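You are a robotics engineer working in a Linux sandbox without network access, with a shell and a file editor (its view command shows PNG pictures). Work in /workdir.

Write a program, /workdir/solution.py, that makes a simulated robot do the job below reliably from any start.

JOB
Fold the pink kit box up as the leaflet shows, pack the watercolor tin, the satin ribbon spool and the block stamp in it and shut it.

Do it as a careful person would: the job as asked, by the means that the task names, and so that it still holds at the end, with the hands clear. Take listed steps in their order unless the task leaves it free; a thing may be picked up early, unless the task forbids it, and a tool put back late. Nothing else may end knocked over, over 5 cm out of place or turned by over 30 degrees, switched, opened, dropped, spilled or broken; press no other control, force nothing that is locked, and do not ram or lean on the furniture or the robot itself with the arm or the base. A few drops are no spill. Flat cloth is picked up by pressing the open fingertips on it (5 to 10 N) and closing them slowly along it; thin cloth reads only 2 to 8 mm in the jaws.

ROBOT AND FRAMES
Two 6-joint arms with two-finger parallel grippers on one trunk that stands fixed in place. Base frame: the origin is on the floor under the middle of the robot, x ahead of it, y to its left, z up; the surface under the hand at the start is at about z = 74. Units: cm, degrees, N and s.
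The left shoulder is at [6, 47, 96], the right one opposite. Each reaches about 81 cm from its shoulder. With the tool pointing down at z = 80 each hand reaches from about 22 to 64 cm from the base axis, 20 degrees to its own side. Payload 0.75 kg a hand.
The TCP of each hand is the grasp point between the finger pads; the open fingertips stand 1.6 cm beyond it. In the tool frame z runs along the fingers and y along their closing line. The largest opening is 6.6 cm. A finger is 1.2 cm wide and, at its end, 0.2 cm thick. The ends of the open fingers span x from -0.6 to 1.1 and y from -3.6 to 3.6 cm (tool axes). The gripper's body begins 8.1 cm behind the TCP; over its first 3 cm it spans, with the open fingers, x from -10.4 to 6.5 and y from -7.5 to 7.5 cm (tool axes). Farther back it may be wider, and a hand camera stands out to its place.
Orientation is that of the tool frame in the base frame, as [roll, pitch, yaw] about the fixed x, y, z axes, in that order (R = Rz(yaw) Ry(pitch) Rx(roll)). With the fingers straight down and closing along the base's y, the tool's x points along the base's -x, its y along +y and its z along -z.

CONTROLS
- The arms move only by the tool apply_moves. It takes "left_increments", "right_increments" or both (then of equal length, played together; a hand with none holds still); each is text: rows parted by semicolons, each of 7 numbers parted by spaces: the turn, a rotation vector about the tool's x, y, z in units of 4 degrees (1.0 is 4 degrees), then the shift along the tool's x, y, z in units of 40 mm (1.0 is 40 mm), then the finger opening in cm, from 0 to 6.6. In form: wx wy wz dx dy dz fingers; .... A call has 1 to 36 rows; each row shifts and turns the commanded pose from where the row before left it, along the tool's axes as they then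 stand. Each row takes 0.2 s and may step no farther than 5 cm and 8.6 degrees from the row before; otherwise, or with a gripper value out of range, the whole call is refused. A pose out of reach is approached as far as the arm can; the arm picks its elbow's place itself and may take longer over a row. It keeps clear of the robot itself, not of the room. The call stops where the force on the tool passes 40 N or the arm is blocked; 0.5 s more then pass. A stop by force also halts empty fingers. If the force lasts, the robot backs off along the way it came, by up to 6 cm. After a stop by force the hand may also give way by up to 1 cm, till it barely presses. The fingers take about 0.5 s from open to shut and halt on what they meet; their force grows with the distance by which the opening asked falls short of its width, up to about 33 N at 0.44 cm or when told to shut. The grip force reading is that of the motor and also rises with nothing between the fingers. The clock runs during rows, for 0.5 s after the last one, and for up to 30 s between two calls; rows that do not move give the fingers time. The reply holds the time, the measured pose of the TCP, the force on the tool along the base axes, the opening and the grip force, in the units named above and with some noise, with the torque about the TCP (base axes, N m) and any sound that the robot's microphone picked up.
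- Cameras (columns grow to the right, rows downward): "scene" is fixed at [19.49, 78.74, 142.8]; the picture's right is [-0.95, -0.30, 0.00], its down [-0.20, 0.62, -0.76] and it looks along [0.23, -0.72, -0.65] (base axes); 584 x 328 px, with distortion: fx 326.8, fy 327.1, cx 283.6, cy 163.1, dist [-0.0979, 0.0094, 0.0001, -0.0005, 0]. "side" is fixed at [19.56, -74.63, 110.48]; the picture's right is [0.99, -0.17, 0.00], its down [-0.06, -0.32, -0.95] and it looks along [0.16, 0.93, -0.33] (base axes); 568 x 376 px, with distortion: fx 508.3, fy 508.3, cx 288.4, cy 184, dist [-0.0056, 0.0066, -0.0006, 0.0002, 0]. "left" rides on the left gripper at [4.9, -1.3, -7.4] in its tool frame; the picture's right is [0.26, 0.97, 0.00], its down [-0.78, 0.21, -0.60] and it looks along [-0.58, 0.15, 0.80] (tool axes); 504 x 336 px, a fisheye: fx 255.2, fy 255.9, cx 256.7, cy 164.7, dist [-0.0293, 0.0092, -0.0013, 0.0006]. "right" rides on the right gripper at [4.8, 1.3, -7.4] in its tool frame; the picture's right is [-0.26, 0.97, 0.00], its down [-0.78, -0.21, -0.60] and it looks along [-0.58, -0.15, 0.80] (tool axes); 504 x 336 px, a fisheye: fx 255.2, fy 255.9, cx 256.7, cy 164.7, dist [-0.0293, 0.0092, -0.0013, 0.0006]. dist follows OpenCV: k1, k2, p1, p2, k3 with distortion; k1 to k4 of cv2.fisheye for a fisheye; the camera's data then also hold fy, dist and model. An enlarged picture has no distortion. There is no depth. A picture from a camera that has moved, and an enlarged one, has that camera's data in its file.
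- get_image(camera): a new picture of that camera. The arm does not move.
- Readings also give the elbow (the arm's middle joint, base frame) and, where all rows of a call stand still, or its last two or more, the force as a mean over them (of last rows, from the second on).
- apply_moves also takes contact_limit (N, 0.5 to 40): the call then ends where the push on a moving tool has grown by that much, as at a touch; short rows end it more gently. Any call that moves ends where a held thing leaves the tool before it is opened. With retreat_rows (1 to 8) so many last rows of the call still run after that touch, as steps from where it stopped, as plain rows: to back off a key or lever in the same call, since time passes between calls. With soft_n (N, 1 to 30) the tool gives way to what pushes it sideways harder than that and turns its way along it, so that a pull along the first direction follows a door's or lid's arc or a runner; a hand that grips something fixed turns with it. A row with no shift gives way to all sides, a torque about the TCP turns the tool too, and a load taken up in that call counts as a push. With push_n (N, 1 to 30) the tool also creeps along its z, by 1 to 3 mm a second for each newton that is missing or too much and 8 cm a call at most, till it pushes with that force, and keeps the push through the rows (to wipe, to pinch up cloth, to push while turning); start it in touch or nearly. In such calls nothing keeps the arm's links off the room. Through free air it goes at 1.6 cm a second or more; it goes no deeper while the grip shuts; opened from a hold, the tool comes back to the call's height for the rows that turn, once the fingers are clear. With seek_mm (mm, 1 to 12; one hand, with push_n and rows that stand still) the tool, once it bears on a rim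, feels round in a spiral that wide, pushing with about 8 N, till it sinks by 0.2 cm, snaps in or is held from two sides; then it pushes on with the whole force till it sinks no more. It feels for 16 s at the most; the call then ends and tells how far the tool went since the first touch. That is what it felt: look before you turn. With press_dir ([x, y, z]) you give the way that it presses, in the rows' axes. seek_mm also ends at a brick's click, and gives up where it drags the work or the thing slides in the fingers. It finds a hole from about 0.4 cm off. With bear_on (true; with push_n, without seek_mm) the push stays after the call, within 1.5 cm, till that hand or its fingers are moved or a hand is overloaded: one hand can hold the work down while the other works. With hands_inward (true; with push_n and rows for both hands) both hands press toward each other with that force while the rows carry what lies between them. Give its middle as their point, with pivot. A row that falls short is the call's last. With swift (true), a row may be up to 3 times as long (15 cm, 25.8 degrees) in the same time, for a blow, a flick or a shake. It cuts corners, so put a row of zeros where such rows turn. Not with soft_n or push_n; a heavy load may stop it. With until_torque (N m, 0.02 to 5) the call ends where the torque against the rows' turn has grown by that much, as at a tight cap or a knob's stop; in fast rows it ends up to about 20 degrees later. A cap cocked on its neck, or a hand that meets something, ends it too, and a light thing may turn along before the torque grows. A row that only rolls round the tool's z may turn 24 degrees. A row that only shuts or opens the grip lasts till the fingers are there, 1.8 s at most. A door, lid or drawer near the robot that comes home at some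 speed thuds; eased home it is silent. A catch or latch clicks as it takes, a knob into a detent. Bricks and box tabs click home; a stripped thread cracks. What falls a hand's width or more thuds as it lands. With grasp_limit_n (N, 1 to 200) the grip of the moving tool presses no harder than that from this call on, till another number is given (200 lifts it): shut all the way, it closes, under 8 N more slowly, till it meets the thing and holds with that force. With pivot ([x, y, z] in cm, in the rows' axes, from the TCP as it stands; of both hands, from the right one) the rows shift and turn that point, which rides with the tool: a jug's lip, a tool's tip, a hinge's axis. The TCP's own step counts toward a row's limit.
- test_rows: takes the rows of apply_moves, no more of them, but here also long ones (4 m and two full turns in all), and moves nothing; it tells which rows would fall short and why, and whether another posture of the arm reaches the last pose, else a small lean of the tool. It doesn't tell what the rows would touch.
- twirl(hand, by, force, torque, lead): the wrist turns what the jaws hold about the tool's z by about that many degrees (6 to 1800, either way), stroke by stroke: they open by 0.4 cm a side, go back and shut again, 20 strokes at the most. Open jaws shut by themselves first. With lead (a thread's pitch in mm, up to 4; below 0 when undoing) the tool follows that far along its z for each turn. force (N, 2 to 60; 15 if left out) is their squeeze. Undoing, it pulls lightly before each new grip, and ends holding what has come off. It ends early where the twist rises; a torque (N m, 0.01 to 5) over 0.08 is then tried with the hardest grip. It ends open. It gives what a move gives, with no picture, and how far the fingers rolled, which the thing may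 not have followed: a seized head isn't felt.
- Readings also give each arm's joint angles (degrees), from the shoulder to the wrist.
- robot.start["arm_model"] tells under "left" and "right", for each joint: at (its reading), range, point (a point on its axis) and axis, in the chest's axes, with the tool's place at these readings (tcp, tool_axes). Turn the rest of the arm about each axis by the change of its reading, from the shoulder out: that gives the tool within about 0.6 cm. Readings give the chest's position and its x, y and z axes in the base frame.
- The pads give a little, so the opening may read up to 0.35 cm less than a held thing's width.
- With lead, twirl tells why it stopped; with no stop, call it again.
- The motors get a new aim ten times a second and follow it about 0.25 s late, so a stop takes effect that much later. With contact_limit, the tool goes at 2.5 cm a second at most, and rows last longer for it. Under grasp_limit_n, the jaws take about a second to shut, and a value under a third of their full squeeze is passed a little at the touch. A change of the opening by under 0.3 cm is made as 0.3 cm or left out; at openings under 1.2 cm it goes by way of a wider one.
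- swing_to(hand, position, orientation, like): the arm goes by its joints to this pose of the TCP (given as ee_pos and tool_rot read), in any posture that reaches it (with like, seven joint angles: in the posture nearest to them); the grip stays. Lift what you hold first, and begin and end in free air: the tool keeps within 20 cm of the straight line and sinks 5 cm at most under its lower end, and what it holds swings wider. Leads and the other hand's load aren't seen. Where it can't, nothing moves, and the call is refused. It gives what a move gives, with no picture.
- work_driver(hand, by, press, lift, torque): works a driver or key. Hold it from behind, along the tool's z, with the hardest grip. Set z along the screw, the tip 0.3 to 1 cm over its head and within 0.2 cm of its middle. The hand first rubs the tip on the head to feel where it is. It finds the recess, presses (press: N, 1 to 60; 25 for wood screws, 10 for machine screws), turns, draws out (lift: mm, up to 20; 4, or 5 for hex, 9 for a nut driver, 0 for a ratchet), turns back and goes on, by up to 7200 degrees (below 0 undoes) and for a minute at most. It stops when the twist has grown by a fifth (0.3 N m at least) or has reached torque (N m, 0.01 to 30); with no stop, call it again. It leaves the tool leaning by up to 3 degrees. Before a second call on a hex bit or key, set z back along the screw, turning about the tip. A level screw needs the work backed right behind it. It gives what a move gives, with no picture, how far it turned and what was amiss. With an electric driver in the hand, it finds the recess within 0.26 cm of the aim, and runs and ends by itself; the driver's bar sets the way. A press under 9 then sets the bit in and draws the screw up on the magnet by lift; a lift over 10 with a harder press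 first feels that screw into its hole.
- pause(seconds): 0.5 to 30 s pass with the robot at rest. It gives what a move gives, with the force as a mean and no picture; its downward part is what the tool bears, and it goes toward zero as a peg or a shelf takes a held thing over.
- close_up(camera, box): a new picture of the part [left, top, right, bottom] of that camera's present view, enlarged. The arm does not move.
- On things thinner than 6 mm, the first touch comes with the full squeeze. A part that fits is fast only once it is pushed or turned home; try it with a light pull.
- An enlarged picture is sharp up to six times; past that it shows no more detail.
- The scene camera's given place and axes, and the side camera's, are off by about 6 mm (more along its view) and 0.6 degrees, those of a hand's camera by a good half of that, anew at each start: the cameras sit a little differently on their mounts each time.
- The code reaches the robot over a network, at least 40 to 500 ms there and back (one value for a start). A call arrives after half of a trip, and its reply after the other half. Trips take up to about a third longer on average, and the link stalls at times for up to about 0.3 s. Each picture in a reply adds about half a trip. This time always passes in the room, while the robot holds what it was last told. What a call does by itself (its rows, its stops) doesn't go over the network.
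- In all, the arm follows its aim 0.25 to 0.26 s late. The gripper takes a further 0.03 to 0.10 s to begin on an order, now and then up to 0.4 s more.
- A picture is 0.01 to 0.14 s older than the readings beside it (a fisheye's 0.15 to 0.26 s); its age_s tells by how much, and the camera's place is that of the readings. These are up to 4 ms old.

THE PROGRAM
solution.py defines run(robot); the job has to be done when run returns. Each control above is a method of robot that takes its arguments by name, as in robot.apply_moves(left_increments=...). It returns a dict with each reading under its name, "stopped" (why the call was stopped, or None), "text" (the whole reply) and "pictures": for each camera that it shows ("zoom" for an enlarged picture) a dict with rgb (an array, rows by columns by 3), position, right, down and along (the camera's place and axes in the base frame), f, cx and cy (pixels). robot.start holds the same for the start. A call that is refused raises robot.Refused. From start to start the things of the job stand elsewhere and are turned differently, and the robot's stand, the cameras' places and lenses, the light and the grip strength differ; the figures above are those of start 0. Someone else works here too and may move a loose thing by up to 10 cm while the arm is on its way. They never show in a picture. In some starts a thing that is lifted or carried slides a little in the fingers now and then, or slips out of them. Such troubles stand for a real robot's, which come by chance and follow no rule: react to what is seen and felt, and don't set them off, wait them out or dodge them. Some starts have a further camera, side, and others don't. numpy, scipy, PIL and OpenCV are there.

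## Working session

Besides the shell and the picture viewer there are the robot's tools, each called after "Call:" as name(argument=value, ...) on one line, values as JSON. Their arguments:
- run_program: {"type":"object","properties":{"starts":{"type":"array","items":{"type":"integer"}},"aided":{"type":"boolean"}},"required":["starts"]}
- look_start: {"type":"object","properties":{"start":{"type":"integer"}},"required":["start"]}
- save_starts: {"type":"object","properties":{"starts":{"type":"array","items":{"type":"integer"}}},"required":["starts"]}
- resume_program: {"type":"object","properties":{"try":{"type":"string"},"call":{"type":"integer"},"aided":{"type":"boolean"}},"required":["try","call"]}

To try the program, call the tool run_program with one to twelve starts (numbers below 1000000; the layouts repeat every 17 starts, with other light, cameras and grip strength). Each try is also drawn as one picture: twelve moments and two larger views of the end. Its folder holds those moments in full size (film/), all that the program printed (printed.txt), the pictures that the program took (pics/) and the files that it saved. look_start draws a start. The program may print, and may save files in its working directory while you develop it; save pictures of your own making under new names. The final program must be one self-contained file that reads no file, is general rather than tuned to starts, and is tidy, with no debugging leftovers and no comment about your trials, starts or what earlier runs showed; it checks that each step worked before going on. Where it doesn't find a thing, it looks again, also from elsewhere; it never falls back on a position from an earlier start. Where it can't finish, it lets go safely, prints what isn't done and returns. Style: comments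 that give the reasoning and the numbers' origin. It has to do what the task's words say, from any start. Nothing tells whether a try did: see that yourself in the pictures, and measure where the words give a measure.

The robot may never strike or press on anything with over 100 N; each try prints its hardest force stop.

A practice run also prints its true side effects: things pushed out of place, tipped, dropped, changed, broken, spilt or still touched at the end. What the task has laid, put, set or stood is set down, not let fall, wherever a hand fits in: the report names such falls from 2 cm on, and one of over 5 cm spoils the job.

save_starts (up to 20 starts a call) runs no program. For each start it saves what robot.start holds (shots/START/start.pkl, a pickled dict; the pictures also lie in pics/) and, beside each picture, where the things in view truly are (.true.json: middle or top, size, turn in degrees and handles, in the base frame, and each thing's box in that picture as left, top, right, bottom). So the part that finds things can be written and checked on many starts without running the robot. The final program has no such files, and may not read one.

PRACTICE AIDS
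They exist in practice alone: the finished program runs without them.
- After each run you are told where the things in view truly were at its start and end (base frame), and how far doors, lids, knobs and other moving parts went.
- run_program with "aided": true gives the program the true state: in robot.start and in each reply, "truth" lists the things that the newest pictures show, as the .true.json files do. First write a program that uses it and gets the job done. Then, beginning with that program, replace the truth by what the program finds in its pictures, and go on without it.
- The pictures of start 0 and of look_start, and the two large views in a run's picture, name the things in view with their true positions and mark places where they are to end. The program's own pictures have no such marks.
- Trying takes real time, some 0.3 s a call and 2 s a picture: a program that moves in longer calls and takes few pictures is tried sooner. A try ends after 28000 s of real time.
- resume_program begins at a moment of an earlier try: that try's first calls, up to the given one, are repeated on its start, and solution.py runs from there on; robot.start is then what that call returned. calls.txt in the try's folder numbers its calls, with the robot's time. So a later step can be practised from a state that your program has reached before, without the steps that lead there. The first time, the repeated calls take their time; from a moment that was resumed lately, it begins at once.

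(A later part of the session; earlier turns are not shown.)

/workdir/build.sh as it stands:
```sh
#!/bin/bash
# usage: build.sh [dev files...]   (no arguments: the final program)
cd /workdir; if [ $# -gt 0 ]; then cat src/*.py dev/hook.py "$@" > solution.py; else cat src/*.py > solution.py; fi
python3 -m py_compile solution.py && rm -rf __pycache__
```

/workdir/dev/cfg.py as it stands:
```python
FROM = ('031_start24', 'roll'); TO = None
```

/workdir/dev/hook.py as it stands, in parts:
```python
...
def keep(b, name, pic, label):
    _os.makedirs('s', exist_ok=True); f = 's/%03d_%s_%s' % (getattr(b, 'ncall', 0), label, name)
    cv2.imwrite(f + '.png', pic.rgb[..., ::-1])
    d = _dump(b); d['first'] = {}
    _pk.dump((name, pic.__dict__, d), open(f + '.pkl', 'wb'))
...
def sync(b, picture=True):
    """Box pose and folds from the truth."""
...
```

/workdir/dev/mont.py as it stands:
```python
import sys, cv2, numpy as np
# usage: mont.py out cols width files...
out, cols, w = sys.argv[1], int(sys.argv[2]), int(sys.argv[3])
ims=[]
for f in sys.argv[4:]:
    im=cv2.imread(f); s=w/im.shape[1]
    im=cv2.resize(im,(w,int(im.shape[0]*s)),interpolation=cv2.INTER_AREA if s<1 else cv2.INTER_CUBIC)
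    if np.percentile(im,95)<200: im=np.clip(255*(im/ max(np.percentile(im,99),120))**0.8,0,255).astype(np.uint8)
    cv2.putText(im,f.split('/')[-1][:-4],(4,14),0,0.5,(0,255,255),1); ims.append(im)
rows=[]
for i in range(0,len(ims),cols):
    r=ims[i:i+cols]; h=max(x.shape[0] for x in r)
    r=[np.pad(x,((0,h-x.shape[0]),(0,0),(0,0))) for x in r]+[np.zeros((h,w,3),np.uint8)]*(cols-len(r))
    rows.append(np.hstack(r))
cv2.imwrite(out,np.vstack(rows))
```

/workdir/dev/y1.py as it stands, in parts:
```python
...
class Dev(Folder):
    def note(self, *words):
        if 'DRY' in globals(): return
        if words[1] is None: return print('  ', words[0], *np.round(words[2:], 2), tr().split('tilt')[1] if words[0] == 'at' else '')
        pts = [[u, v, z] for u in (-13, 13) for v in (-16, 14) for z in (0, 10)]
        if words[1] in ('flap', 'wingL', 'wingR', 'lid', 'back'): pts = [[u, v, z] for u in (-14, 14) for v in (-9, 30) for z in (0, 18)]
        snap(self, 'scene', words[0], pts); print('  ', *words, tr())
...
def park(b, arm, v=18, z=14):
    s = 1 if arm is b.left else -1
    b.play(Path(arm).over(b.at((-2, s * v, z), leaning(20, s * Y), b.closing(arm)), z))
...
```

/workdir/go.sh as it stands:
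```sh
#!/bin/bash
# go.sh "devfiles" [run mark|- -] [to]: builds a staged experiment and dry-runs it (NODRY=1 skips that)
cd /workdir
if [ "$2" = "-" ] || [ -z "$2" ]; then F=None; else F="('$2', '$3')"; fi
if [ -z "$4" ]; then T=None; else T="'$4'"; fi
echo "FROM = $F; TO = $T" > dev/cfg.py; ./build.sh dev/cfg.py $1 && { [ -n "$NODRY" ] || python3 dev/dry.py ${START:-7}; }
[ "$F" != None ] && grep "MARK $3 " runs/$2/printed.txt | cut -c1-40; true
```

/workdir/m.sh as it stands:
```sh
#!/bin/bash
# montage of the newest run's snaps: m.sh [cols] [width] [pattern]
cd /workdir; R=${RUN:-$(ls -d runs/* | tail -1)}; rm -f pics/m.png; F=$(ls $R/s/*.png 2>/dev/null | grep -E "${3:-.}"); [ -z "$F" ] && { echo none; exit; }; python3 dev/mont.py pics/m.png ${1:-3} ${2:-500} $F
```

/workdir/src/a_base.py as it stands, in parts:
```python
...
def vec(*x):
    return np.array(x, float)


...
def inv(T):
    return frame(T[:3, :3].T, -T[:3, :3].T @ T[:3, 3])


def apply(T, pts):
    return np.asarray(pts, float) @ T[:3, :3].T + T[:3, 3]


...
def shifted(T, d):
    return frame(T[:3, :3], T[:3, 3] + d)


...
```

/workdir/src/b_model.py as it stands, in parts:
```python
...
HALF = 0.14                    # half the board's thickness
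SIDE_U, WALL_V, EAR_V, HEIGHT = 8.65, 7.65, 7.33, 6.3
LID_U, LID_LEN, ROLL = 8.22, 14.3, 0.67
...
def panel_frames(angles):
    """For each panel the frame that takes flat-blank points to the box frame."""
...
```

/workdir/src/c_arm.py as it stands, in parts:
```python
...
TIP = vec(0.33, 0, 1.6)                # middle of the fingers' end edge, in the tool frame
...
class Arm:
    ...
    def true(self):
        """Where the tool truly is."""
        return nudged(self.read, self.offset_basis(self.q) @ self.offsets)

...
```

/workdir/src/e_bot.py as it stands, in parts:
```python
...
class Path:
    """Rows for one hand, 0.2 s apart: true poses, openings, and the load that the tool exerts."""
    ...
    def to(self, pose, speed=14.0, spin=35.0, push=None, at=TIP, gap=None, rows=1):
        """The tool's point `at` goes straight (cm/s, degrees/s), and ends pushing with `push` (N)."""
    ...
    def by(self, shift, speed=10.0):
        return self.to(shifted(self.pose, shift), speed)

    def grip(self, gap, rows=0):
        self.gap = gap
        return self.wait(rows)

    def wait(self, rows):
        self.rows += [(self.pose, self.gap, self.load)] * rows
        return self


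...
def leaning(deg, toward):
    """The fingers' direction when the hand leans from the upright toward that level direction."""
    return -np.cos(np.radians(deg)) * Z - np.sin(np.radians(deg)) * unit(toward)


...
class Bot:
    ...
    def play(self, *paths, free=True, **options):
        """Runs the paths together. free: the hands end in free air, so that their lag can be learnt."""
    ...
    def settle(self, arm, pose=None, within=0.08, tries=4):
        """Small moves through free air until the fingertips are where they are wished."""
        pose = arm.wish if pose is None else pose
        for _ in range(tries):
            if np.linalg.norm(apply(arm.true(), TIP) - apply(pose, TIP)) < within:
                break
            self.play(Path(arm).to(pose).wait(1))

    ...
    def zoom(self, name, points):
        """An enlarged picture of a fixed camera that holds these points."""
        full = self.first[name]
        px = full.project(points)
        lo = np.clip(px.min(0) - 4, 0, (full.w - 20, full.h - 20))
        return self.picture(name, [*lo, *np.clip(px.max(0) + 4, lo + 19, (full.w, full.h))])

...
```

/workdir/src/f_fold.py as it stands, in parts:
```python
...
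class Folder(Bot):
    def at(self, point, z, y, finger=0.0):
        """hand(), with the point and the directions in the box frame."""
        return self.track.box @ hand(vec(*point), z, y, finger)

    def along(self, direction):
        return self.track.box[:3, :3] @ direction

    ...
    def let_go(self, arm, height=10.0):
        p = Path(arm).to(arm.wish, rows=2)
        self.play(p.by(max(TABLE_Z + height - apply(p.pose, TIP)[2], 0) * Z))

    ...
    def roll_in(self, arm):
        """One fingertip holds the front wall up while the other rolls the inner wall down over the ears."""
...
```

```bash
cd /workdir && cat > dev/y2.py <<'E'
def plan(b):
    L, R = b.left, b.right
    def rim():
        arm = R; r = 0.9
        def pose(front, rim, inner, lean, clear=0.0):
            fr = panel_frames(dict(b.track.angles, front=front, rim=rim, inner=inner))['inner']
            tip = apply(fr, (0, -WALL_V - HEIGHT - ROLL - r, -HALF - 0.2 - clear))
            return b.at(tip, leaning(lean, -Y), Y), b.along(fr[:3, 2])
        a = b.track.angles
        T, n = pose(a['front'], a['rim'], a['inner'], 62, 1.0)
        p = Path(arm).by(b.along(-2 * Y)).grip(0).to(shifted(T, b.along(-3 * Y))).to(T, 4)
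        for f in np.linspace(a['front'], 90, 6):
            T, n = pose(f, 5, a['inner'] + 6, 62)
            p.to(T, 4, push=1.5 * n)
        b.play(p.wait(2), free=False); b.note('at', None, 0)
        for rim in (20, 40, 60, 80, 95, 105):
            T, n = pose(90, rim, 35, np.interp(rim, (0, 90), (60, 30)))
            b.play(Path(arm).to(T, 2, push=8 * n + b.along(2 * Y), rows=3).wait(2), free=False)
            b.note('at', None, rim, *(apply(inv(b.track.box), apply(arm.true(), TIP)) - apply(inv(b.track.box), apply(T, TIP))))
        b.play(Path(arm).wait(25), free=False); b.note('rim', 'front')
        b.play(Path(arm).to(arm.wish, rows=2).by(b.along(vec(0, -2, 2)), 4).by(b.along(vec(0, -8, 0)), 6)); b.note('rested', 'front')
    def roll():
        b.roll_in(R); sync(b)
    return [('front', None), ('rim', rim), ('roll', roll)]
E
./go.sh "dev/y1.py dev/y2.py" 031_start24 front
```

```text
  !! stages:1026/rim:1101 box 0.2 inner right row 19/23 q [ 37.  39. 102.  94.  47. -43.]
  !! stages:1026/rim:1104 box 0.1 inner right row 0/5 q [ 38.  39. 100.  91.  43. -38.]
  !! stages:1026/rim:1104 box 1.0 inner right row 0/5 q [ 41.  37.  97.  77.  38. -23.]
  !! stages:1026/rim:1104 box 1.1 inner right row 0/5 q [43. 37. 93. 63. 36. -9.]
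  !! stages:1026/rim:1104 box 1.1 inner right row 0/5 q [45. 38. 89. 49. 36.  6.]
  !! stages:1026/rim:1104 box 1.0 inner right row 2/5 q [47. 40. 84. 34. 38. 21.]
  !! stages:1026/rim:1106 box 1.0 inner right row 0/25 q [47. 40. 84. 34. 38. 21.]
  !! stages:1026/rim:1107 box 1.0 inner right row 0/13 q [47. 40. 84. 34. 38. 21.]
  !! roll:1109/roll_in:940 box 0.1 inner right row 21/40 q [ 38.  40. 101.  93.  45. -41.]
dry ok: 17 moves, 45 s
MARK front call 96 t=238.2 box [38.8, 5.
```

Call:
resume_program(try="031_start24", call=96, aided=true)

```text
start 24: the program ran to its end; ended at 285 s after 22 calls; force stops 0; side effects: kit box is still touched; kit box inner is still touched; picture: runs/033_start24/film.png
truly, at the start (base frame, cm): pink kit box middle [41.5, 5.9, 74.1], turned 18.0 degrees; watercolor tin middle [62.1, -23.8, 74.8], turned 171.0 degrees; pink kit box inside top [41.4, 6.0, 74.3], turned 18.0 degrees; satin ribbon spool middle [41.2, -23.2, 74.8], turned 92.0 degrees; block stamp middle [38.3, -32.3, 74.8], turned -90.0 degrees; pink kit box left side middle [30.2, 2.2, 74.1], turned to -0.0 degrees (shut 90.0, open 0.0); pink kit box left front ear middle [33.4, -7.6, 74.1], turned to -0.0 degrees (shut 90.0, open 0.0); pink kit box front wall middle [44.8, -4.4, 74.1], turned to -0.0 degrees (shut 90.0, open 0.0); pink kit box left back ear middle [27.1, 12.0, 74.1], turned to 0.0 degrees (shut 90.0, open 0.0); pink kit box wall top middle [45.9, -7.8, 74.1], turned to -0.0 degrees (shut 90.0, open 0.0); pink kit box back wall middle [38.1, 16.2, 74.1], turned to -0.0 degrees (shut 90.0, open 0.0); pink kit box inner wall middle [47.0, -11.0, 74.1], turned to -0.0 degrees (shut 90.0, open 0.0); pink kit box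 right side middle [52.7, 9.5, 74.1], turned to -0.0 degrees (shut 90.0, open 0.0); pink kit box right front ear middle [55.9, -0.3, 74.1], turned to -0.0 degrees (shut 90.0, open 0.0); pink kit box right back ear middle [49.5, 19.3, 74.1], turned to 0.0 degrees (shut 90.0, open 0.0); pink kit box left lid wing middle [24.8, 23.0, 74.1], turned to 0.0 degrees (shut 90.0, open 0.0)
truly, at the end (base frame, cm): pink kit box middle [38.9, 5.1, 74.1], turned 4.0 degrees; watercolor tin middle [62.1, -23.8, 74.8], turned 171.0 degrees; pink kit box inside top [38.9, 5.3, 74.3], turned 4.0 degrees; satin ribbon spool middle [41.2, -23.2, 74.8], turned 92.0 degrees; block stamp middle [38.3, -32.3, 74.8], turned -90.0 degrees; pink kit box inner wall middle [39.4, -3.0, 82.1], turned to 22.0 degrees (shut 90.0, open 0.0); pink kit box back wall middle [38.2, 16.0, 74.2], turned to 0.0 degrees (shut 90.0, open 0.0); pink kit box wall top middle [39.6, -5.6, 79.8], turned to 60.5 degrees (shut 90.0, open 0.0); pink kit box front wall middle [39.5, -4.2, 76.9], turned to 58.5 degrees (shut 90.0, open 0.0); pink kit box right front ear middle [45.0, -1.9, 77.3], turned to 88.3 degrees (shut 90.0, open 0.0); pink kit box left front ear middle [33.7, -2.6, 77.3], turned to 88.5 degrees (shut 90.0, open 0.0); pink kit box left side middle [30.3, 4.6, 77.3], turned to 90.8 degrees (shut 90.0, open 0.0); pink kit box left back ear middle [27.8, 14.0, 77.3], turned to -41.4 degrees (shut 90.0, open 0.0); pink kit box right side middle [47.5, 5.7, 77.3], turned to 90.8 degrees (shut 90.0, open 0.0); pink kit box right back ear middle [48.9, 15.2, 77.3], turned to -43.3 degrees (shut 90.0, open 0.0); pink kit box lid middle [37.6, 26.2, 74.2], turned to -0.0 degrees (shut 90.0, open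 0.0)
truly, parts that move: pink kit box left side turns from 90 (shut) to 0 (open) degrees: -0 at the start, -0 to 159.9 on the way, 90.8 at the end; pink kit box left front ear turns from 90 (shut) to 0 (open) degrees: -0 at the start, -74.2 to 154.3 on the way, 88.5 at the end; pink kit box front wall turns from 90 (shut) to 0 (open) degrees: -0 at the start, -0.1 to 90.6 on the way, 58.5 at the end; pink kit box left back ear turns from 90 (shut) to 0 (open) degrees: 0 at the start, -74.2 to 0 on the way, -41.4 at the end; pink kit box wall top turns from 90 (shut) to 0 (open) degrees: -0 at the start, -0.4 to 94.7 on the way, 60.5 at the end; pink kit box back wall turns from 90 (shut) to 0 (open) degrees: -0 at the start, -0 to -0 on the way, 0 at the end; pink kit box inner wall turns from 90 (shut) to 0 (open) degrees: -0 at the start, -0 to 41.1 on the way, 22 at the end; pink kit box right side turns from 90 (shut) to 0 (open) degrees: -0 at the start, -0 to 160.9 on the way, 90.8 at the end
1
   at 20.0 -0.16 -0.02 -0.21  0 sideL=87.9 frontearL=91.0 backearL=-41.4 sideR=88.5 frontearR=90.7 backearR=-43.3 front=90.5 rim=12.7 inner=29.5
   at 40.0 -0.13 -0.12 -0.06  0 sideL=87.8 frontearL=95.0 backearL=-41.4 sideR=88.4 frontearR=94.7 backearR=-43.3 front=90.6 rim=26.1 inner=32.2
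   at 60.0 -0.12 0.08 -0.29  0 sideL=87.7 frontearL=94.9 backearL=-41.4 sideR=88.3 frontearR=94.6 backearR=-43.3 front=90.5 rim=62.8 inner=32.2
   at 80.0 -0.11 -0.1 -0.35  0 sideL=88.8 frontearL=89.4 backearL=-41.4 sideR=88.9 frontearR=89.4 backearR=-43.3 front=87.4 rim=87.1 inner=32.0
   at 95.0 -0.12 -0.07 -0.07  0 sideL=89.2 frontearL=89.4 backearL=-41.4 sideR=89.2 frontearR=89.4 backearR=-43.3 front=87.8 rim=91.0 inner=33.3
   at 105.0 -0.1 0.08 0.1  0 sideL=89.3 frontearL=89.5 backearL=-41.4 sideR=89.3 frontearR=89.5 backearR=-43.3 front=88.0 rim=92.5 inner=34.0
   rim front box [38.8, 5.1, 74.1] 3.0 tilt 0 sideL=89.7 frontearL=89.5 backearL=-41.4 sideR=89.7 frontearR=89.5 backearR=-43.3 front=88.2 rim=94.7 inner=34.4
   rested front box [38.8, 5.1, 74.1] 3.0 tilt 0 sideL=89.8 frontearL=89.2 backearL=-41.4 sideR=89.8 frontearR=87.1 backearR=-43.3 front=51.0 rim=55.2 inner=20.3
MARK rim call 107 t=264.1 box [38.8, 5.1, 74.1] 3.0 tilt 0 sideL=89.8 frontearL=89.2 backearL=-41.4 sideR=89.8 frontearR=87.1 backearR=-43.3 front=51.0 rim=55.2 inner=20.3
   at 4.2 2.98  0 sideL=90.1 frontearL=89.6 backearL=-41.4 sideR=90.1 frontearR=89.6 backearR=-43.3 front=68.4 rim=82.2 inner=28.0
   at 3.27 3.66  0 sideL=90.1 frontearL=94.4 backearL=-41.4 sideR=90.1 frontearR=94.1 backearR=-43.3 front=69.3 rim=81.7 inner=28.4
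   at 2.46 4.04  0 sideL=90.2 frontearL=99.0 backearL=-41.4 sideR=90.2 frontearR=98.4 backearR=-43.3 front=70.1 rim=81.4 inner=28.7
   at 1.74 4.2  0 sideL=90.4 frontearL=103.6 backearL=-41.4 sideR=90.3 frontearR=103.1 backearR=-43.3 front=71.0 rim=81.2 inner=28.9
   at 1.23 4.38  0 sideL=90.4 frontearL=104.1 backearL=-41.4 sideR=90.4 frontearR=103.5 backearR=-43.3 front=71.3 rim=81.1 inner=28.9
   at 0.84 4.56  0 sideL=91.1 frontearL=108.1 backearL=-41.4 sideR=91.1 frontearR=107.5 backearR=-43.3 front=73.4 rim=80.8 inner=28.9
   squeezed front 0.84 box [38.9, 5.1, 74.1] 4.0 tilt 0 sideL=91.1 frontearL=108.2 backearL=-41.4 sideR=91.1 frontearR=107.6 backearR=-43.3 front=73.5 rim=80.8 inner=28.9
MARK roll call 118 t=284.8 box [38.9, 5.1, 74.1] 4.0 tilt 0 sideL=90.8 frontearL=88.5 backearL=-41.4 sideR=90.8 frontearR=88.3 backearR=-43.3 front=58.5 rim=60.5 inner=22.0
```

```bash
cd /workdir
cat > dev/y2.py <<'E'
def plan(b):
    L, R = b.left, b.right
    def rim():
        arm = R
        def pose(front, rim, inner, r, lean, gap, clear=0.0):
            fr = panel_frames(dict(b.track.angles, front=front, rim=rim, inner=inner))['inner']
            tip = apply(fr, (0, -WALL_V - HEIGHT - ROLL - r, -HALF - clear))
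            return b.at(tip, leaning(lean, -Y), Y, gap / 2), b.along(fr[:3, 2])
        a = b.track.angles
        T, n = pose(a['front'], a['rim'], a['inner'], 0.9, 62, 2, 1.2)
        p = Path(arm).by(b.along(-2 * Y)).grip(2).to(shifted(T, b.along(-3 * Y))).to(T, 4)
        for f in np.linspace(a['front'], 90, 6):
            T, n = pose(f, 5, a['inner'] + 6, 0.9, 62, 2, 0.1)
            p.to(T, 4, push=1.5 * n)
        b.play(p.wait(2), free=False); b.note('at', None, 0)
        for rim, inner, r, lean, gap, f in ((25, 32, 0.9, 56, 2, 8), (45, 32, 0.9, 50, 2, 8), (65, 32, 0.9, 44, 2, 8), (85, 33, 0.9, 38, 2, 8), (92, 35, 1.2, 32, 2.3, 8), (92, 40, 2.2, 18, 3.1, 6),
                                         (92, 55, 2.6, 10, 2.5, 4), (92, 70, 3.2, 5, 2.1, 4), (90, 80, 4, 0, 1.7, 3), (90, 90, 4.5, 0, 1.1, 0), (90, 90, 4.8, 0, 0.7, 0)):
            T, n = pose(90, rim, inner, r, lean, max(gap, 1), 0.05)
            b.play(Path(arm).to(T, 2, push=f * n * vec(0.5, 0.5, 1), gap=gap, rows=3).wait(1), free=False)
            b.note('at', None, rim, inner, arm.opening, *(apply(inv(b.track.box), apply(arm.true(), TIP)) - apply(inv(b.track.box), apply(T, TIP))))
        b.play(Path(arm).wait(5), free=False); b.note('rim', 'front')
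        b.play(Path(arm).to(arm.wish, gap=3, rows=3).by(9 * Z)); b.note('rested', 'front')
    return [('front', None), ('roll', rim)]
E
NODRY=1 ./go.sh "dev/y1.py dev/y2.py" 031_start24 front
```

```text
MARK front call 96 t=238.2 box [38.8, 5.
```

Call:
resume_program(try="031_start24", call=96, aided=true)

```text
start 24: the program ran to its end; ended at 268 s after 16 calls; force stops 0; side effects: kit box is still touched; picture: runs/034_start24/film.png
truly, at the start (base frame, cm): pink kit box middle [41.5, 5.9, 74.1], turned 18.0 degrees; watercolor tin middle [62.1, -23.8, 74.8], turned 171.0 degrees; pink kit box inside top [41.4, 6.0, 74.3], turned 18.0 degrees; satin ribbon spool middle [41.2, -23.2, 74.8], turned 92.0 degrees; block stamp middle [38.3, -32.3, 74.8], turned -90.0 degrees; pink kit box left side middle [30.2, 2.2, 74.1], turned to -0.0 degrees (shut 90.0, open 0.0); pink kit box left front ear middle [33.4, -7.6, 74.1], turned to -0.0 degrees (shut 90.0, open 0.0); pink kit box front wall middle [44.8, -4.4, 74.1], turned to -0.0 degrees (shut 90.0, open 0.0); pink kit box left back ear middle [27.1, 12.0, 74.1], turned to 0.0 degrees (shut 90.0, open 0.0); pink kit box wall top middle [45.9, -7.8, 74.1], turned to -0.0 degrees (shut 90.0, open 0.0); pink kit box back wall middle [38.1, 16.2, 74.1], turned to -0.0 degrees (shut 90.0, open 0.0); pink kit box inner wall middle [47.0, -11.0, 74.1], turned to -0.0 degrees (shut 90.0, open 0.0); pink kit box right side middle [52.7, 9.5, 74.1], turned to -0.0 degrees (shut 90.0, open 0.0); pink kit box right front ear middle [55.9, -0.3, 74.1], turned to -0.0 degrees (shut 90.0, open 0.0); pink kit box right back ear middle [49.5, 19.3, 74.1], turned to 0.0 degrees (shut 90.0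, open 0.0); pink kit box left lid wing middle [24.8, 23.0, 74.1], turned to 0.0 degrees (shut 90.0, open 0.0)
truly, at the end (base frame, cm): pink kit box middle [38.9, 5.1, 74.1], turned 4.0 degrees; watercolor tin middle [62.1, -23.8, 74.8], turned 171.0 degrees; pink kit box inside top [38.9, 5.3, 74.3], turned 4.0 degrees; satin ribbon spool middle [41.2, -23.2, 74.8], turned 92.0 degrees; block stamp middle [38.3, -32.3, 74.8], turned -90.0 degrees; pink kit box inner wall middle [39.4, -3.7, 81.5], turned to 37.6 degrees (shut 90.0, open 0.0); pink kit box back wall middle [38.2, 15.9, 74.1], turned to 0.0 degrees (shut 90.0, open 0.0); pink kit box wall top middle [39.6, -6.4, 79.4], turned to 56.5 degrees (shut 90.0, open 0.0); pink kit box front wall middle [39.5, -4.5, 76.6], turned to 51.1 degrees (shut 90.0, open 0.0); pink kit box right front ear middle [45.0, -2.0, 77.3], turned to 87.3 degrees (shut 90.0, open 0.0); pink kit box left side middle [30.2, 4.6, 77.3], turned to 90.0 degrees (shut 90.0, open 0.0); pink kit box left front ear middle [33.6, -2.6, 77.3], turned to 89.1 degrees (shut 90.0, open 0.0); pink kit box left back ear middle [27.7, 14.0, 77.3], turned to -41.4 degrees (shut 90.0, open 0.0); pink kit box right side middle [47.5, 5.7, 77.3], turned to 90.0 degrees (shut 90.0, open 0.0); pink kit box right back ear middle [48.9, 15.2, 77.3], turned to -43.3 degrees (shut 90.0, open 0.0); pink kit box lid middle [37.6, 26.2, 74.2], turned to -0.0 degrees (shut 90.0, open 0.0)
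truly, parts that move: pink kit box left side turns from 90 (shut) to 0 (open) degrees: -0 at the start, -0 to 90 on the way, 90 at the end; pink kit box left front ear turns from 90 (shut) to 0 (open) degrees: -0 at the start, -0 to 90.8 on the way, 89.1 at the end; pink kit box front wall turns from 90 (shut) to 0 (open) degrees: -0 at the start, -0 to 90.5 on the way, 51.1 at the end; pink kit box left back ear turns from 90 (shut) to 0 (open) degrees: 0 at the start, -41.4 to 0 on the way, -41.4 at the end; pink kit box wall top turns from 90 (shut) to 0 (open) degrees: -0 at the start, -0 to 97.3 on the way, 56.5 at the end; pink kit box back wall turns from 90 (shut) to 0 (open) degrees: -0 at the start, -0 to -0 on the way, 0 at the end; pink kit box inner wall turns from 90 (shut) to 0 (open) degrees: -0 at the start, -0 to 66.7 on the way, 37.6 at the end; pink kit box right side turns from 90 (shut) to 0 (open) degrees: -0 at the start, -0 to 90 on the way, 90 at the end
   at 0  0 sideL=87.9 frontearL=90.0 backearL=-41.4 sideR=88.5 frontearR=90.0 backearR=-43.3 front=90.4 rim=1.8 inner=20.1
   at 25.0 32.0 2.07 0.03 -0.26 -0.14  0 sideL=87.9 frontearL=90.1 backearL=-41.4 sideR=88.5 frontearR=90.1 backearR=-43.3 front=90.5 rim=12.5 inner=30.5
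   at 45.0 32.0 2.07 0.07 -0.33 0.07  0 sideL=87.9 frontearL=90.8 backearL=-41.4 sideR=88.5 frontearR=90.5 backearR=-43.3 front=90.5 rim=24.8 inner=33.6
   at 65.0 32.0 2.1 0.09 -0.17 0.15  0 sideL=87.9 frontearL=90.8 backearL=-41.4 sideR=88.5 frontearR=90.5 backearR=-43.3 front=90.4 rim=46.7 inner=33.6
   at 85.0 33.0 2.13 0.05 -0.1 -0.22  0 sideL=89.1 frontearL=89.6 backearL=-41.4 sideR=89.1 frontearR=89.6 backearR=-43.3 front=90.0 rim=87.5 inner=32.9
   at 92.0 35.0 2.13 0.11 -0.22 -0.01  0 sideL=90.0 frontearL=89.6 backearL=-41.4 sideR=90.0 frontearR=89.6 backearR=-43.3 front=89.3 rim=96.8 inner=32.5
   at 92.0 40.0 3.21 0.17 -0.4 0.03  0 sideL=90.0 frontearL=89.7 backearL=-41.4 sideR=90.0 frontearR=89.7 backearR=-43.3 front=88.5 rim=96.3 inner=38.4
   at 92.0 55.0 2.55 0.2 -0.06 0.38  0 sideL=90.0 frontearL=89.5 backearL=-41.4 sideR=90.0 frontearR=89.5 backearR=-43.3 front=88.7 rim=97.0 inner=43.6
   at 92.0 70.0 2.16 0.17 0.01 0.46  0 sideL=90.0 frontearL=89.6 backearL=-41.4 sideR=90.0 frontearR=89.6 backearR=-43.3 front=89.0 rim=97.3 inner=61.5
   at 90.0 80.0 1.89 0.09 0.27 0.9  0 sideL=90.0 frontearL=89.6 backearL=-41.4 sideR=90.0 frontearR=89.6 backearR=-43.3 front=89.1 rim=96.8 inner=64.7
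   at 90.0 90.0 1.8 0.11 0.66 1.5  0 sideL=90.0 frontearL=89.6 backearL=-41.4 sideR=90.0 frontearR=89.6 backearR=-43.3 front=89.1 rim=95.8 inner=66.0
   at 90.0 90.0 1.8 0.11 0.63 1.78  0 sideL=90.0 frontearL=89.6 backearL=-41.4 sideR=90.0 frontearR=89.6 backearR=-43.3 front=89.1 rim=95.5 inner=66.4
   rim front box [38.9, 5.1, 74.1] 4.0 tilt 0 sideL=90.0 frontearL=89.6 backearL=-41.4 sideR=90.0 frontearR=89.6 backearR=-43.3 front=89.1 rim=95.3 inner=66.7
   rested front box [38.9, 5.1, 74.1] 4.0 tilt 0 sideL=90.0 frontearL=89.1 backearL=-41.4 sideR=90.0 frontearR=87.3 backearR=-43.3 front=51.1 rim=56.5 inner=37.6
MARK roll call 112 t=267.1 box [38.9, 5.1, 74.1] 4.0 tilt 0 sideL=90.0 frontearL=89.1 backearL=-41.4 sideR=90.0 frontearR=87.3 backearR=-43.3 front=51.1 rim=56.5 inner=37.6
```

```bash
cd /workdir && python3 - <<'E'
s=open('dev/y2.py').read()
a=s.index("        for rim, inner, r, lean, gap, f in"); e=s.index("        b.play(Path(arm).wait(5)")
s=s[:a]+'''        p = Path(arm)
        for rim, inner, r, lean, gap, f in ((25, 32, 0.9, 56, 2, 8), (45, 32, 0.9, 50, 2, 8), (65, 32, 0.9, 44, 2, 8), (85, 33, 0.9, 38, 2, 8), (92, 35, 1.2, 32, 2.3, 8), (92, 40, 2.2, 18, 3.1, 6),
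                                         (90, 50, 3.2, 8, 3.3, 3), (90, 58, 4.5, 0, 3.5, 2)):
            T, n = pose(90, rim, inner, r, lean, max(gap, 1), 0.05)
            p.to(T, 2, push=f * n * vec(0.5, 0.5, 1), gap=gap, rows=3).wait(1)
        b.play(p, free=False); b.note('at', None, 0)
        for gap, h in ((2.8, 2.3), (2.1, 2.6), (1.5, 2.9), (1.1, 3.2), (0.7, 3.2), (0.7, 2.7), (0.7, 2.2), (0.7, 1.5)):
            T = b.at((0, -WALL_V - HALF - 0.05, h), -Z, Y, -max(gap, 0.95) / 2)
            b.play(Path(arm).to(T, 2, gap=gap, rows=3).wait(1), free=False)
            b.note('at', None, gap, h, arm.opening, *(apply(inv(b.track.box), apply(arm.true(), TIP)) - apply(inv(b.track.box), apply(T, TIP))))
'''+s[e:]
open('dev/y2.py','w').write(s)
E
NODRY=1 ./go.sh "dev/y1.py dev/y2.py" 031_start24 front
```

```text
MARK front call 96 t=238.2 box [38.8, 5.
```

Call:
resume_program(try="031_start24", call=96, aided=true)

```text
start 24: the program ran to its end; ended at 272 s after 14 calls; force stops 0; side effects: none; picture: runs/035_start24/film.png
truly, at the start (base frame, cm): pink kit box middle [41.5, 5.9, 74.1], turned 18.0 degrees; watercolor tin middle [62.1, -23.8, 74.8], turned 171.0 degrees; pink kit box inside top [41.4, 6.0, 74.3], turned 18.0 degrees; satin ribbon spool middle [41.2, -23.2, 74.8], turned 92.0 degrees; block stamp middle [38.3, -32.3, 74.8], turned -90.0 degrees; pink kit box left side middle [30.2, 2.2, 74.1], turned to -0.0 degrees (shut 90.0, open 0.0); pink kit box left front ear middle [33.4, -7.6, 74.1], turned to -0.0 degrees (shut 90.0, open 0.0); pink kit box front wall middle [44.8, -4.4, 74.1], turned to -0.0 degrees (shut 90.0, open 0.0); pink kit box left back ear middle [27.1, 12.0, 74.1], turned to 0.0 degrees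 (shut 90.0, open 0.0); pink kit box wall top middle [45.9, -7.8, 74.1], turned to -0.0 degrees (shut 90.0, open 0.0); pink kit box back wall middle [38.1, 16.2, 74.1], turned to -0.0 degrees (shut 90.0, open 0.0); pink kit box inner wall middle [47.0, -11.0, 74.1], turned to -0.0 degrees (shut 90.0, open 0.0); pink kit box right side middle [52.7, 9.5, 74.1], turned to -0.0 degrees (shut 90.0, open 0.0); pink kit box right front ear middle [55.9, -0.3, 74.1], turned to -0.0 degrees (shut 90.0, open 0.0); pink kit box right back ear middle [49.5, 19.3, 74.1], turned to 0.0 degrees (shut 90.0, open 0.0); pink kit box left lid wing middle [24.8, 23.0, 74.1], turned to 0.0 degrees (shut 90.0, open 0.0)
truly, at the end (base frame, cm): pink kit box middle [39.0, 5.2, 74.2], turned 4.0 degrees; watercolor tin middle [62.1, -23.8, 74.8], turned 171.0 degrees; pink kit box inside top [39.0, 5.3, 74.3], turned 4.0 degrees; satin ribbon spool middle [41.2, -23.2, 74.8], turned 92.0 degrees; block stamp middle [38.3, -32.3, 74.8], turned -90.0 degrees; pink kit box back wall middle [38.4, 16.0, 74.1], turned to -0.0 degrees (shut 90.0, open 0.0); pink kit box wall top middle [39.5, -2.2, 80.6], turned to 69.4 degrees (shut 90.0, open 0.0); pink kit box inner wall middle [39.5, -1.8, 77.6], turned to 109.1 degrees (shut 90.0, open 0.0); pink kit box front wall middle [39.5, -2.5, 77.3], turned to 89.9 degrees (shut 90.0, open 0.0); pink kit box left side middle [30.4, 4.6, 77.3], turned to 90.1 degrees (shut 90.0, open 0.0); pink kit box left back ear middle [27.9, 14.0, 77.3], turned to -41.4 degrees (shut 90.0, open 0.0); pink kit box right front ear middle [45.2, -1.8, 77.3], turned to 89.6 degrees (shut 90.0, open 0.0); pink kit box right side middle [47.7, 5.7, 77.3], turned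 to 90.1 degrees (shut 90.0, open 0.0); pink kit box left front ear middle [33.8, -2.5, 77.3], turned to 89.6 degrees (shut 90.0, open 0.0); pink kit box right back ear middle [49.1, 15.3, 77.3], turned to -43.3 degrees (shut 90.0, open 0.0); pink kit box lid middle [37.7, 26.3, 74.1], turned to -0.0 degrees (shut 90.0, open 0.0)
truly, parts that move: pink kit box left side turns from 90 (shut) to 0 (open) degrees: -0 at the start, -0 to 90.1 on the way, 90.1 at the end; pink kit box left front ear turns from 90 (shut) to 0 (open) degrees: -0 at the start, -0 to 90 on the way, 89.6 at the end; pink kit box front wall turns from 90 (shut) to 0 (open) degrees: -0 at the start, -0 to 90.4 on the way, 89.9 at the end; pink kit box left back ear turns from 90 (shut) to 0 (open) degrees: 0 at the start, -41.4 to 0 on the way, -41.4 at the end; pink kit box wall top turns from 90 (shut) to 0 (open) degrees: -0 at the start, -0 to 96.8 on the way, 69.4 at the end; pink kit box back wall turns from 90 (shut) to 0 (open) degrees: -0 at the start, -0 to 3.8 on the way, -0 at the end; pink kit box inner wall turns from 90 (shut) to 0 (open) degrees: -0 at the start, -0 to 109.1 on the way, 109.1 at the end; pink kit box right side turns from 90 (shut) to 0 (open) degrees: -0 at the start, -0 to 90.1 on the way, 90.1 at the end
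   at 0  0 sideL=87.9 frontearL=90.0 backearL=-41.4 sideR=88.5 frontearR=90.0 backearR=-43.3 front=90.4 rim=1.8 inner=20.1
   at 0  0 sideL=90.1 frontearL=89.5 backearL=-41.4 sideR=90.1 frontearR=89.5 backearR=-43.3 front=88.8 rim=96.8 inner=50.3
   at 2.8 2.3 2.85 0.1 0.17 0.35  0 sideL=90.1 frontearL=89.6 backearL=-41.4 sideR=90.1 frontearR=89.6 backearR=-43.3 front=88.9 rim=96.8 inner=55.9
   [100] STOP stopped in row 4 (right hand): the held thing left the tool; the commanded pose is now the
   at 2.1 2.6 1.98 0.07 0.2 0.01  0 sideL=90.1 frontearL=89.6 backearL=-41.4 sideR=90.1 frontearR=89.6 backearR=-43.3 front=89.1 rim=92.8 inner=70.0
   at 1.5 2.9 1.74 -0.01 0.35 0.32  2 sideL=90.1 frontearL=89.6 backearL=-41.4 sideR=90.1 frontearR=89.6 backearR=-43.3 front=89.0 rim=84.0 inner=82.6 back=2.1
   at 1.1 3.2 1.47 -0.1 0.46 0.4  3 sideL=90.1 frontearL=89.6 backearL=-41.4 sideR=90.1 frontearR=89.6 backearR=-43.3 front=89.2 rim=77.0 inner=93.2 back=3.5
   at 0.7 3.2 1.32 -0.09 0.46 0.45  4 sideL=90.1 frontearL=89.6 backearL=-41.4 sideR=90.1 frontearR=89.6 backearR=-43.3 front=89.4 rim=73.6 inner=98.8 back=3.8
   at 0.7 2.7 1.26 -0.01 0.39 0.79  3 sideL=90.1 frontearL=89.6 backearL=-41.4 sideR=90.1 frontearR=89.6 backearR=-43.3 front=89.4 rim=73.0 inner=99.8 back=3.1
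   at 0.7 2.2 1.17 0.08 0.17 0.54  0 sideL=90.1 frontearL=89.6 backearL=-41.4 sideR=90.1 frontearR=89.6 backearR=-43.3 front=89.6 rim=70.9 inner=103.7
   at 0.7 1.5 0.96 0.27 0.35 1.19  0 sideL=90.1 frontearL=89.6 backearL=-41.4 sideR=90.1 frontearR=89.6 backearR=-43.3 front=89.9 rim=69.4 inner=109.0
   rim front box [39.0, 5.2, 74.1] 4.0 tilt 0 sideL=90.1 frontearL=89.6 backearL=-41.4 sideR=90.1 frontearR=89.6 backearR=-43.3 front=89.9 rim=69.4 inner=109.1
   rested front box [39.0, 5.2, 74.2] 4.0 tilt 0 sideL=90.1 frontearL=89.6 backearL=-41.4 sideR=90.1 frontearR=89.6 backearR=-43.3 front=89.9 rim=69.4 inner=109.1
MARK roll call 110 t=271.4 box [39.0, 5.2, 74.2] 4.0 tilt 0 sideL=90.1 frontearL=89.6 backearL=-41.4 sideR=90.1 frontearR=89.6 backearR=-43.3 front=89.9 rim=69.4 inner=109.1
```

```bash
cd /workdir && cut -c1-260 runs/035_start24/calls.txt | tail -16; ./m.sh 2 700
```

```text
95 238.2 s apply_moves
96 238.5 s close_up
97 244.0 s apply_moves
98 251.2 s apply_moves
99 252.8 s apply_moves
100 255.1 s apply_moves
101 257.3 s apply_moves
102 259.3 s apply_moves
103 260.9 s apply_moves
104 262.4 s apply_moves
105 264.5 s apply_moves
106 266.5 s apply_moves
107 268.3 s apply_moves
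108 268.5 s close_up
109 271.4 s apply_moves
110 271.6 s close_up
```

View /workdir/pics/m.png

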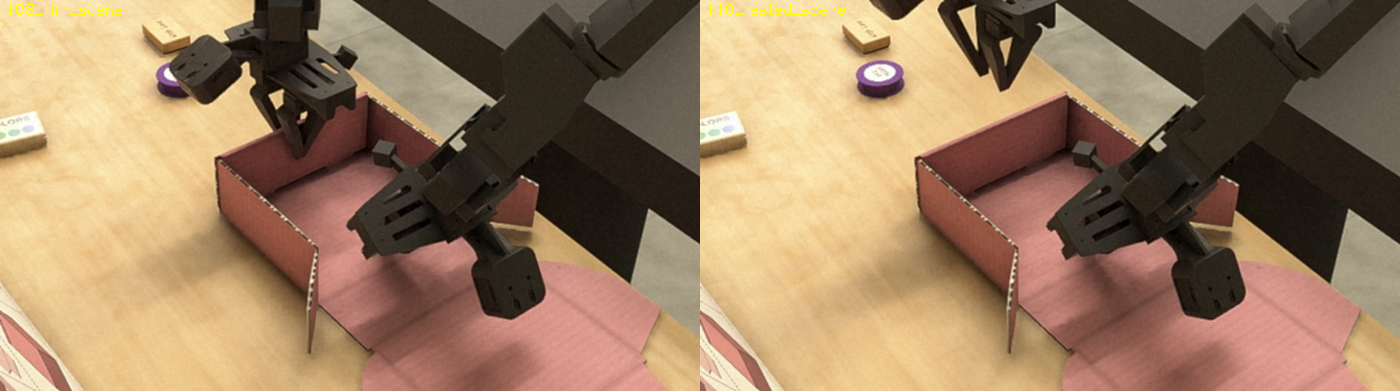

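```bash
cd /workdir && cp dev/y2.py dev/y2_roll.py && cat > dev/y2.py <<'E'
def plan(b):
    L, R = b.left, b.right
    def press():
        T = b.at((0, -7.15, 6.7), leaning(15, -Y), Y)
        b.play(Path(R).to(shifted(T, 2 * Z), gap=0, rows=4).to(shifted(T, 0.3 * Z), 3).wait(2)); b.settle(R)
        for f in (5, 10, 16, 22, 28):
            r = b.play(Path(R).to(shifted(T, -0.25 * Z), 2, push=-f * Z, rows=3).wait(2), free=False)
            b.note('at', None, f, *apply(inv(b.track.box), apply(R.true(), TIP)))
        print(r['text']); print(r.keys())
        b.let_go(R); b.note('pressed', 'front')
        b.let_go(L); park(b, L); park(b, R); b.note('free', 'front')
        keep(b, 'scene', b.zoom('scene', apply(b.track.box, [[u, v, z] for u in (-8, 8) for v in (-8, -5) for z in (0, 6)])), 'slots')
    return [('roll', None), ('press', press)]
E
NODRY=1 ./go.sh "dev/y1.py dev/y2.py" 035_start24 roll
```

```text
MARK roll call 110 t=271.4 box [39.0, 5.
```

Call:
resume_program(try="035_start24", call=110, aided=true)

```text
start 24: the program ran to its end; ended at 303 s after 17 calls; force stops 0; side effects: none; picture: runs/036_start24/film.png
truly, at the start (base frame, cm): pink kit box middle [41.5, 5.9, 74.1], turned 18.0 degrees; watercolor tin middle [62.1, -23.8, 74.8], turned 171.0 degrees; pink kit box inside top [41.4, 6.0, 74.3], turned 18.0 degrees; satin ribbon spool middle [41.2, -23.2, 74.8], turned 92.0 degrees; block stamp middle [38.3, -32.3, 74.8], turned -90.0 degrees; pink kit box left side middle [30.2, 2.2, 74.1], turned to -0.0 degrees (shut 90.0, open 0.0); pink kit box left front ear middle [33.4, -7.6, 74.1], turned to -0.0 degrees (shut 90.0, open 0.0); pink kit box front wall middle [44.8, -4.4, 74.1], turned to -0.0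 degrees (shut 90.0, open 0.0); pink kit box left back ear middle [27.1, 12.0, 74.1], turned to 0.0 degrees (shut 90.0, open 0.0); pink kit box wall top middle [45.9, -7.8, 74.1], turned to -0.0 degrees (shut 90.0, open 0.0); pink kit box back wall middle [38.1, 16.2, 74.1], turned to -0.0 degrees (shut 90.0, open 0.0); pink kit box inner wall middle [47.0, -11.0, 74.1], turned to -0.0 degrees (shut 90.0, open 0.0); pink kit box right side middle [52.7, 9.5, 74.1], turned to -0.0 degrees (shut 90.0, open 0.0); pink kit box right front ear middle [55.9, -0.3, 74.1], turned to -0.0 degrees (shut 90.0, open 0.0); pink kit box right back ear middle [49.5, 19.3, 74.1], turned to 0.0 degrees (shut 90.0, open 0.0); pink kit box left lid wing middle [24.8, 23.0, 74.1], turned to 0.0 degrees (shut 90.0, open 0.0)
truly, at the end (base frame, cm): pink kit box middle [39.1, 5.2, 74.2], turned 4.0 degrees; watercolor tin middle [62.1, -23.8, 74.8], turned 171.0 degrees; pink kit box inside top [39.1, 5.4, 74.3], turned 4.0 degrees; satin ribbon spool middle [41.2, -23.2, 74.8], turned 92.0 degrees; block stamp middle [38.3, -32.3, 74.8], turned -90.0 degrees; pink kit box wall top middle [39.6, -2.1, 80.6], turned to 69.6 degrees (shut 90.0, open 0.0); pink kit box lid middle [37.7, 26.3, 74.1], turned to 0.0 degrees (shut 90.0, open 0.0); pink kit box front wall middle [39.6, -2.4, 77.3], turned to 89.9 degrees (shut 90.0, open 0.0); pink kit box inner wall middle [39.5, -1.7, 77.6], turned to 108.7 degrees (shut 90.0, open 0.0); pink kit box left front ear middle [33.9, -2.5, 77.3], turned to 89.6 degrees (shut 90.0, open 0.0); pink kit box left back ear middle [27.9, 14.0, 77.3], turned to -41.4 degrees (shut 90.0, open 0.0); pink kit box back wall middle [38.4, 16.0, 74.1], turned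 to -0.0 degrees (shut 90.0, open 0.0); pink kit box left lid wing middle [27.1, 26.0, 74.2], turned to 0.1 degrees (shut 90.0, open 0.0); pink kit box right front ear middle [45.3, -1.7, 77.3], turned to 89.6 degrees (shut 90.0, open 0.0); pink kit box right back ear middle [49.1, 15.4, 77.3], turned to -43.3 degrees (shut 90.0, open 0.0); pink kit box lid flap middle [37.0, 36.1, 74.2], turned to 0.0 degrees (shut 90.0, open 0.0)
truly, parts that move: pink kit box left side turns from 90 (shut) to 0 (open) degrees: -0 at the start, -0 to 90.1 on the way, 90.1 at the end; pink kit box left front ear turns from 90 (shut) to 0 (open) degrees: -0 at the start, -0 to 90 on the way, 89.6 at the end; pink kit box front wall turns from 90 (shut) to 0 (open) degrees: -0 at the start, -0 to 90.4 on the way, 89.9 at the end; pink kit box left back ear turns from 90 (shut) to 0 (open) degrees: 0 at the start, -41.4 to 0 on the way, -41.4 at the end; pink kit box wall top turns from 90 (shut) to 0 (open) degrees: -0 at the start, -0 to 96.8 on the way, 69.6 at the end; pink kit box back wall turns from 90 (shut) to 0 (open) degrees: -0 at the start, -0.4 to 3.8 on the way, -0 at the end; pink kit box inner wall turns from 90 (shut) to 0 (open) degrees: -0 at the start, -0 to 109.1 on the way, 108.7 at the end; pink kit box right side turns from 90 (shut) to 0 (open) degrees: -0 at the start, -0 to 90.1 on the way, 90.1 at the end
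0 sideL=90.1 frontearL=89.6 backearL=-41.4 sideR=90.1 frontearR=89.6 backearR=-43.3 front=89.9 rim=69.5 inner=109.1
   at 10.0 -0.12 -7.3 6.41  0 sideL=90.1 frontearL=89.6 backearL=-41.4 sideR=90.1 frontearR=89.6 backearR=-43.3 front=89.9 rim=69.5 inner=109.0
   at 16.0 -0.12 -7.31 6.4  0 sideL=90.1 frontearL=89.6 backearL=-41.4 sideR=90.1 frontearR=89.6 backearR=-43.3 front=89.9 rim=69.6 inner=108.8
   at 22.0 -0.12 -7.33 6.39  0 sideL=90.1 frontearL=89.6 backearL=-41.4 sideR=90.1 frontearR=89.6 backearR=-43.3 front=89.8 rim=69.6 inner=108.8
   at 28.0 -0.14 -7.33 6.38  0 sideL=90.1 frontearL=89.6 backearL=-41.4 sideR=90.1 frontearR=89.6 backearR=-43.3 front=89.8 rim=69.6 inner=108.8
time_s: 287.9
left_ee_pos: [38.3, 11.11, 76.01]
left_tool_rot: [178.0, -33.8, -85.3]
left_force: [-1.3, 0.2, 0.7]
left_mean force: [-0.31, 0.13, 0.94]
left_wrist_torque: [-0.01, -0.02, 0.0]
left_finger_gap: 0.0
left_grip_force: 25.9
left_joint angles: [37.7, 36.4, 0.0, 106.9, 63.5, 29.0, 76.6]
left_elbow: [23.91, 33.2, 116.6]
right_ee_pos: [39.11, -2.2, 82.14]
right_tool_rot: [165.0, 0.7, -177.7]
right_force: [1.0, 1.6, 35.2]
right_mean force: [0.76, 0.54, 34.41]
right_wrist_torque: [0.33, -0.09, -0.1]
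right_finger_gap: 0.0
right_grip_force: 26.3
right_joint angles: [50.2, 42.1, 0.0, 73.3, 11.8, 53.6, 41.6]
right_elbow: [21.7, -28.19, 114.29]
right joints allow a turn about the tool's z of: [130.0, -210.0]
chest position: [-0.03, 0.02, 96.0]
chest axes: [[1.0, 0.0, 0.0004], [0.0, 1.0, -0.0001], [-0.0004, 0.0001, 1.0]]
dict_keys(['stopped', 'text', 'time_s', 'left_ee_pos', 'left_tool_rot', 'left_force', 'left_mean force', 'left_wrist_torque', 'left_finger_gap', 'left_grip_force', 'left_joint angles', 'left_elbow', 'right_ee_pos', 'right_tool_rot', 'right_force', 'right_mean force', 'right_wrist_torque', 'right_finger_gap', 'right_grip_force', 'right_joint angles', 'right_elbow', "right joints allow a turn about the tool's z of", 'chest position', 'chest axes', 'truth', 'pictures'])
   pressed front box [39.1, 5.2, 74.2] 4.0 tilt 0 sideL=90.1 frontearL=89.6 backearL=-41.4 sideR=90.1 frontearR=89.6 backearR=-43.3 front=89.9 rim=69.6 inner=108.7
   free front box [39.1, 5.2, 74.2] 4.0 tilt 0 sideL=90.1? frontearL=89.6 backearL=-41.4 sideR=90.1? frontearR=89.6 backearR=-43.3 front=89.9 rim=69.6 inner=108.7
MARK press call 127 t=302.5 box [39.1, 5.2, 74.2] 4.0 tilt 0 sideL=90.1? frontearL=89.6 backearL=-41.4 sideR=90.1? frontearR=89.6 backearR=-43.3 front=89.9 rim=69.6 inner=108.7
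```

```bash
cd /workdir && ls runs/036_start24/s/ && ./m.sh 1 1400 slots
```

```text
122_pressed_scene.pkl
122_pressed_scene.png
126_free_scene.pkl
126_free_scene.png
127_slots_scene.pkl
127_slots_scene.png
```

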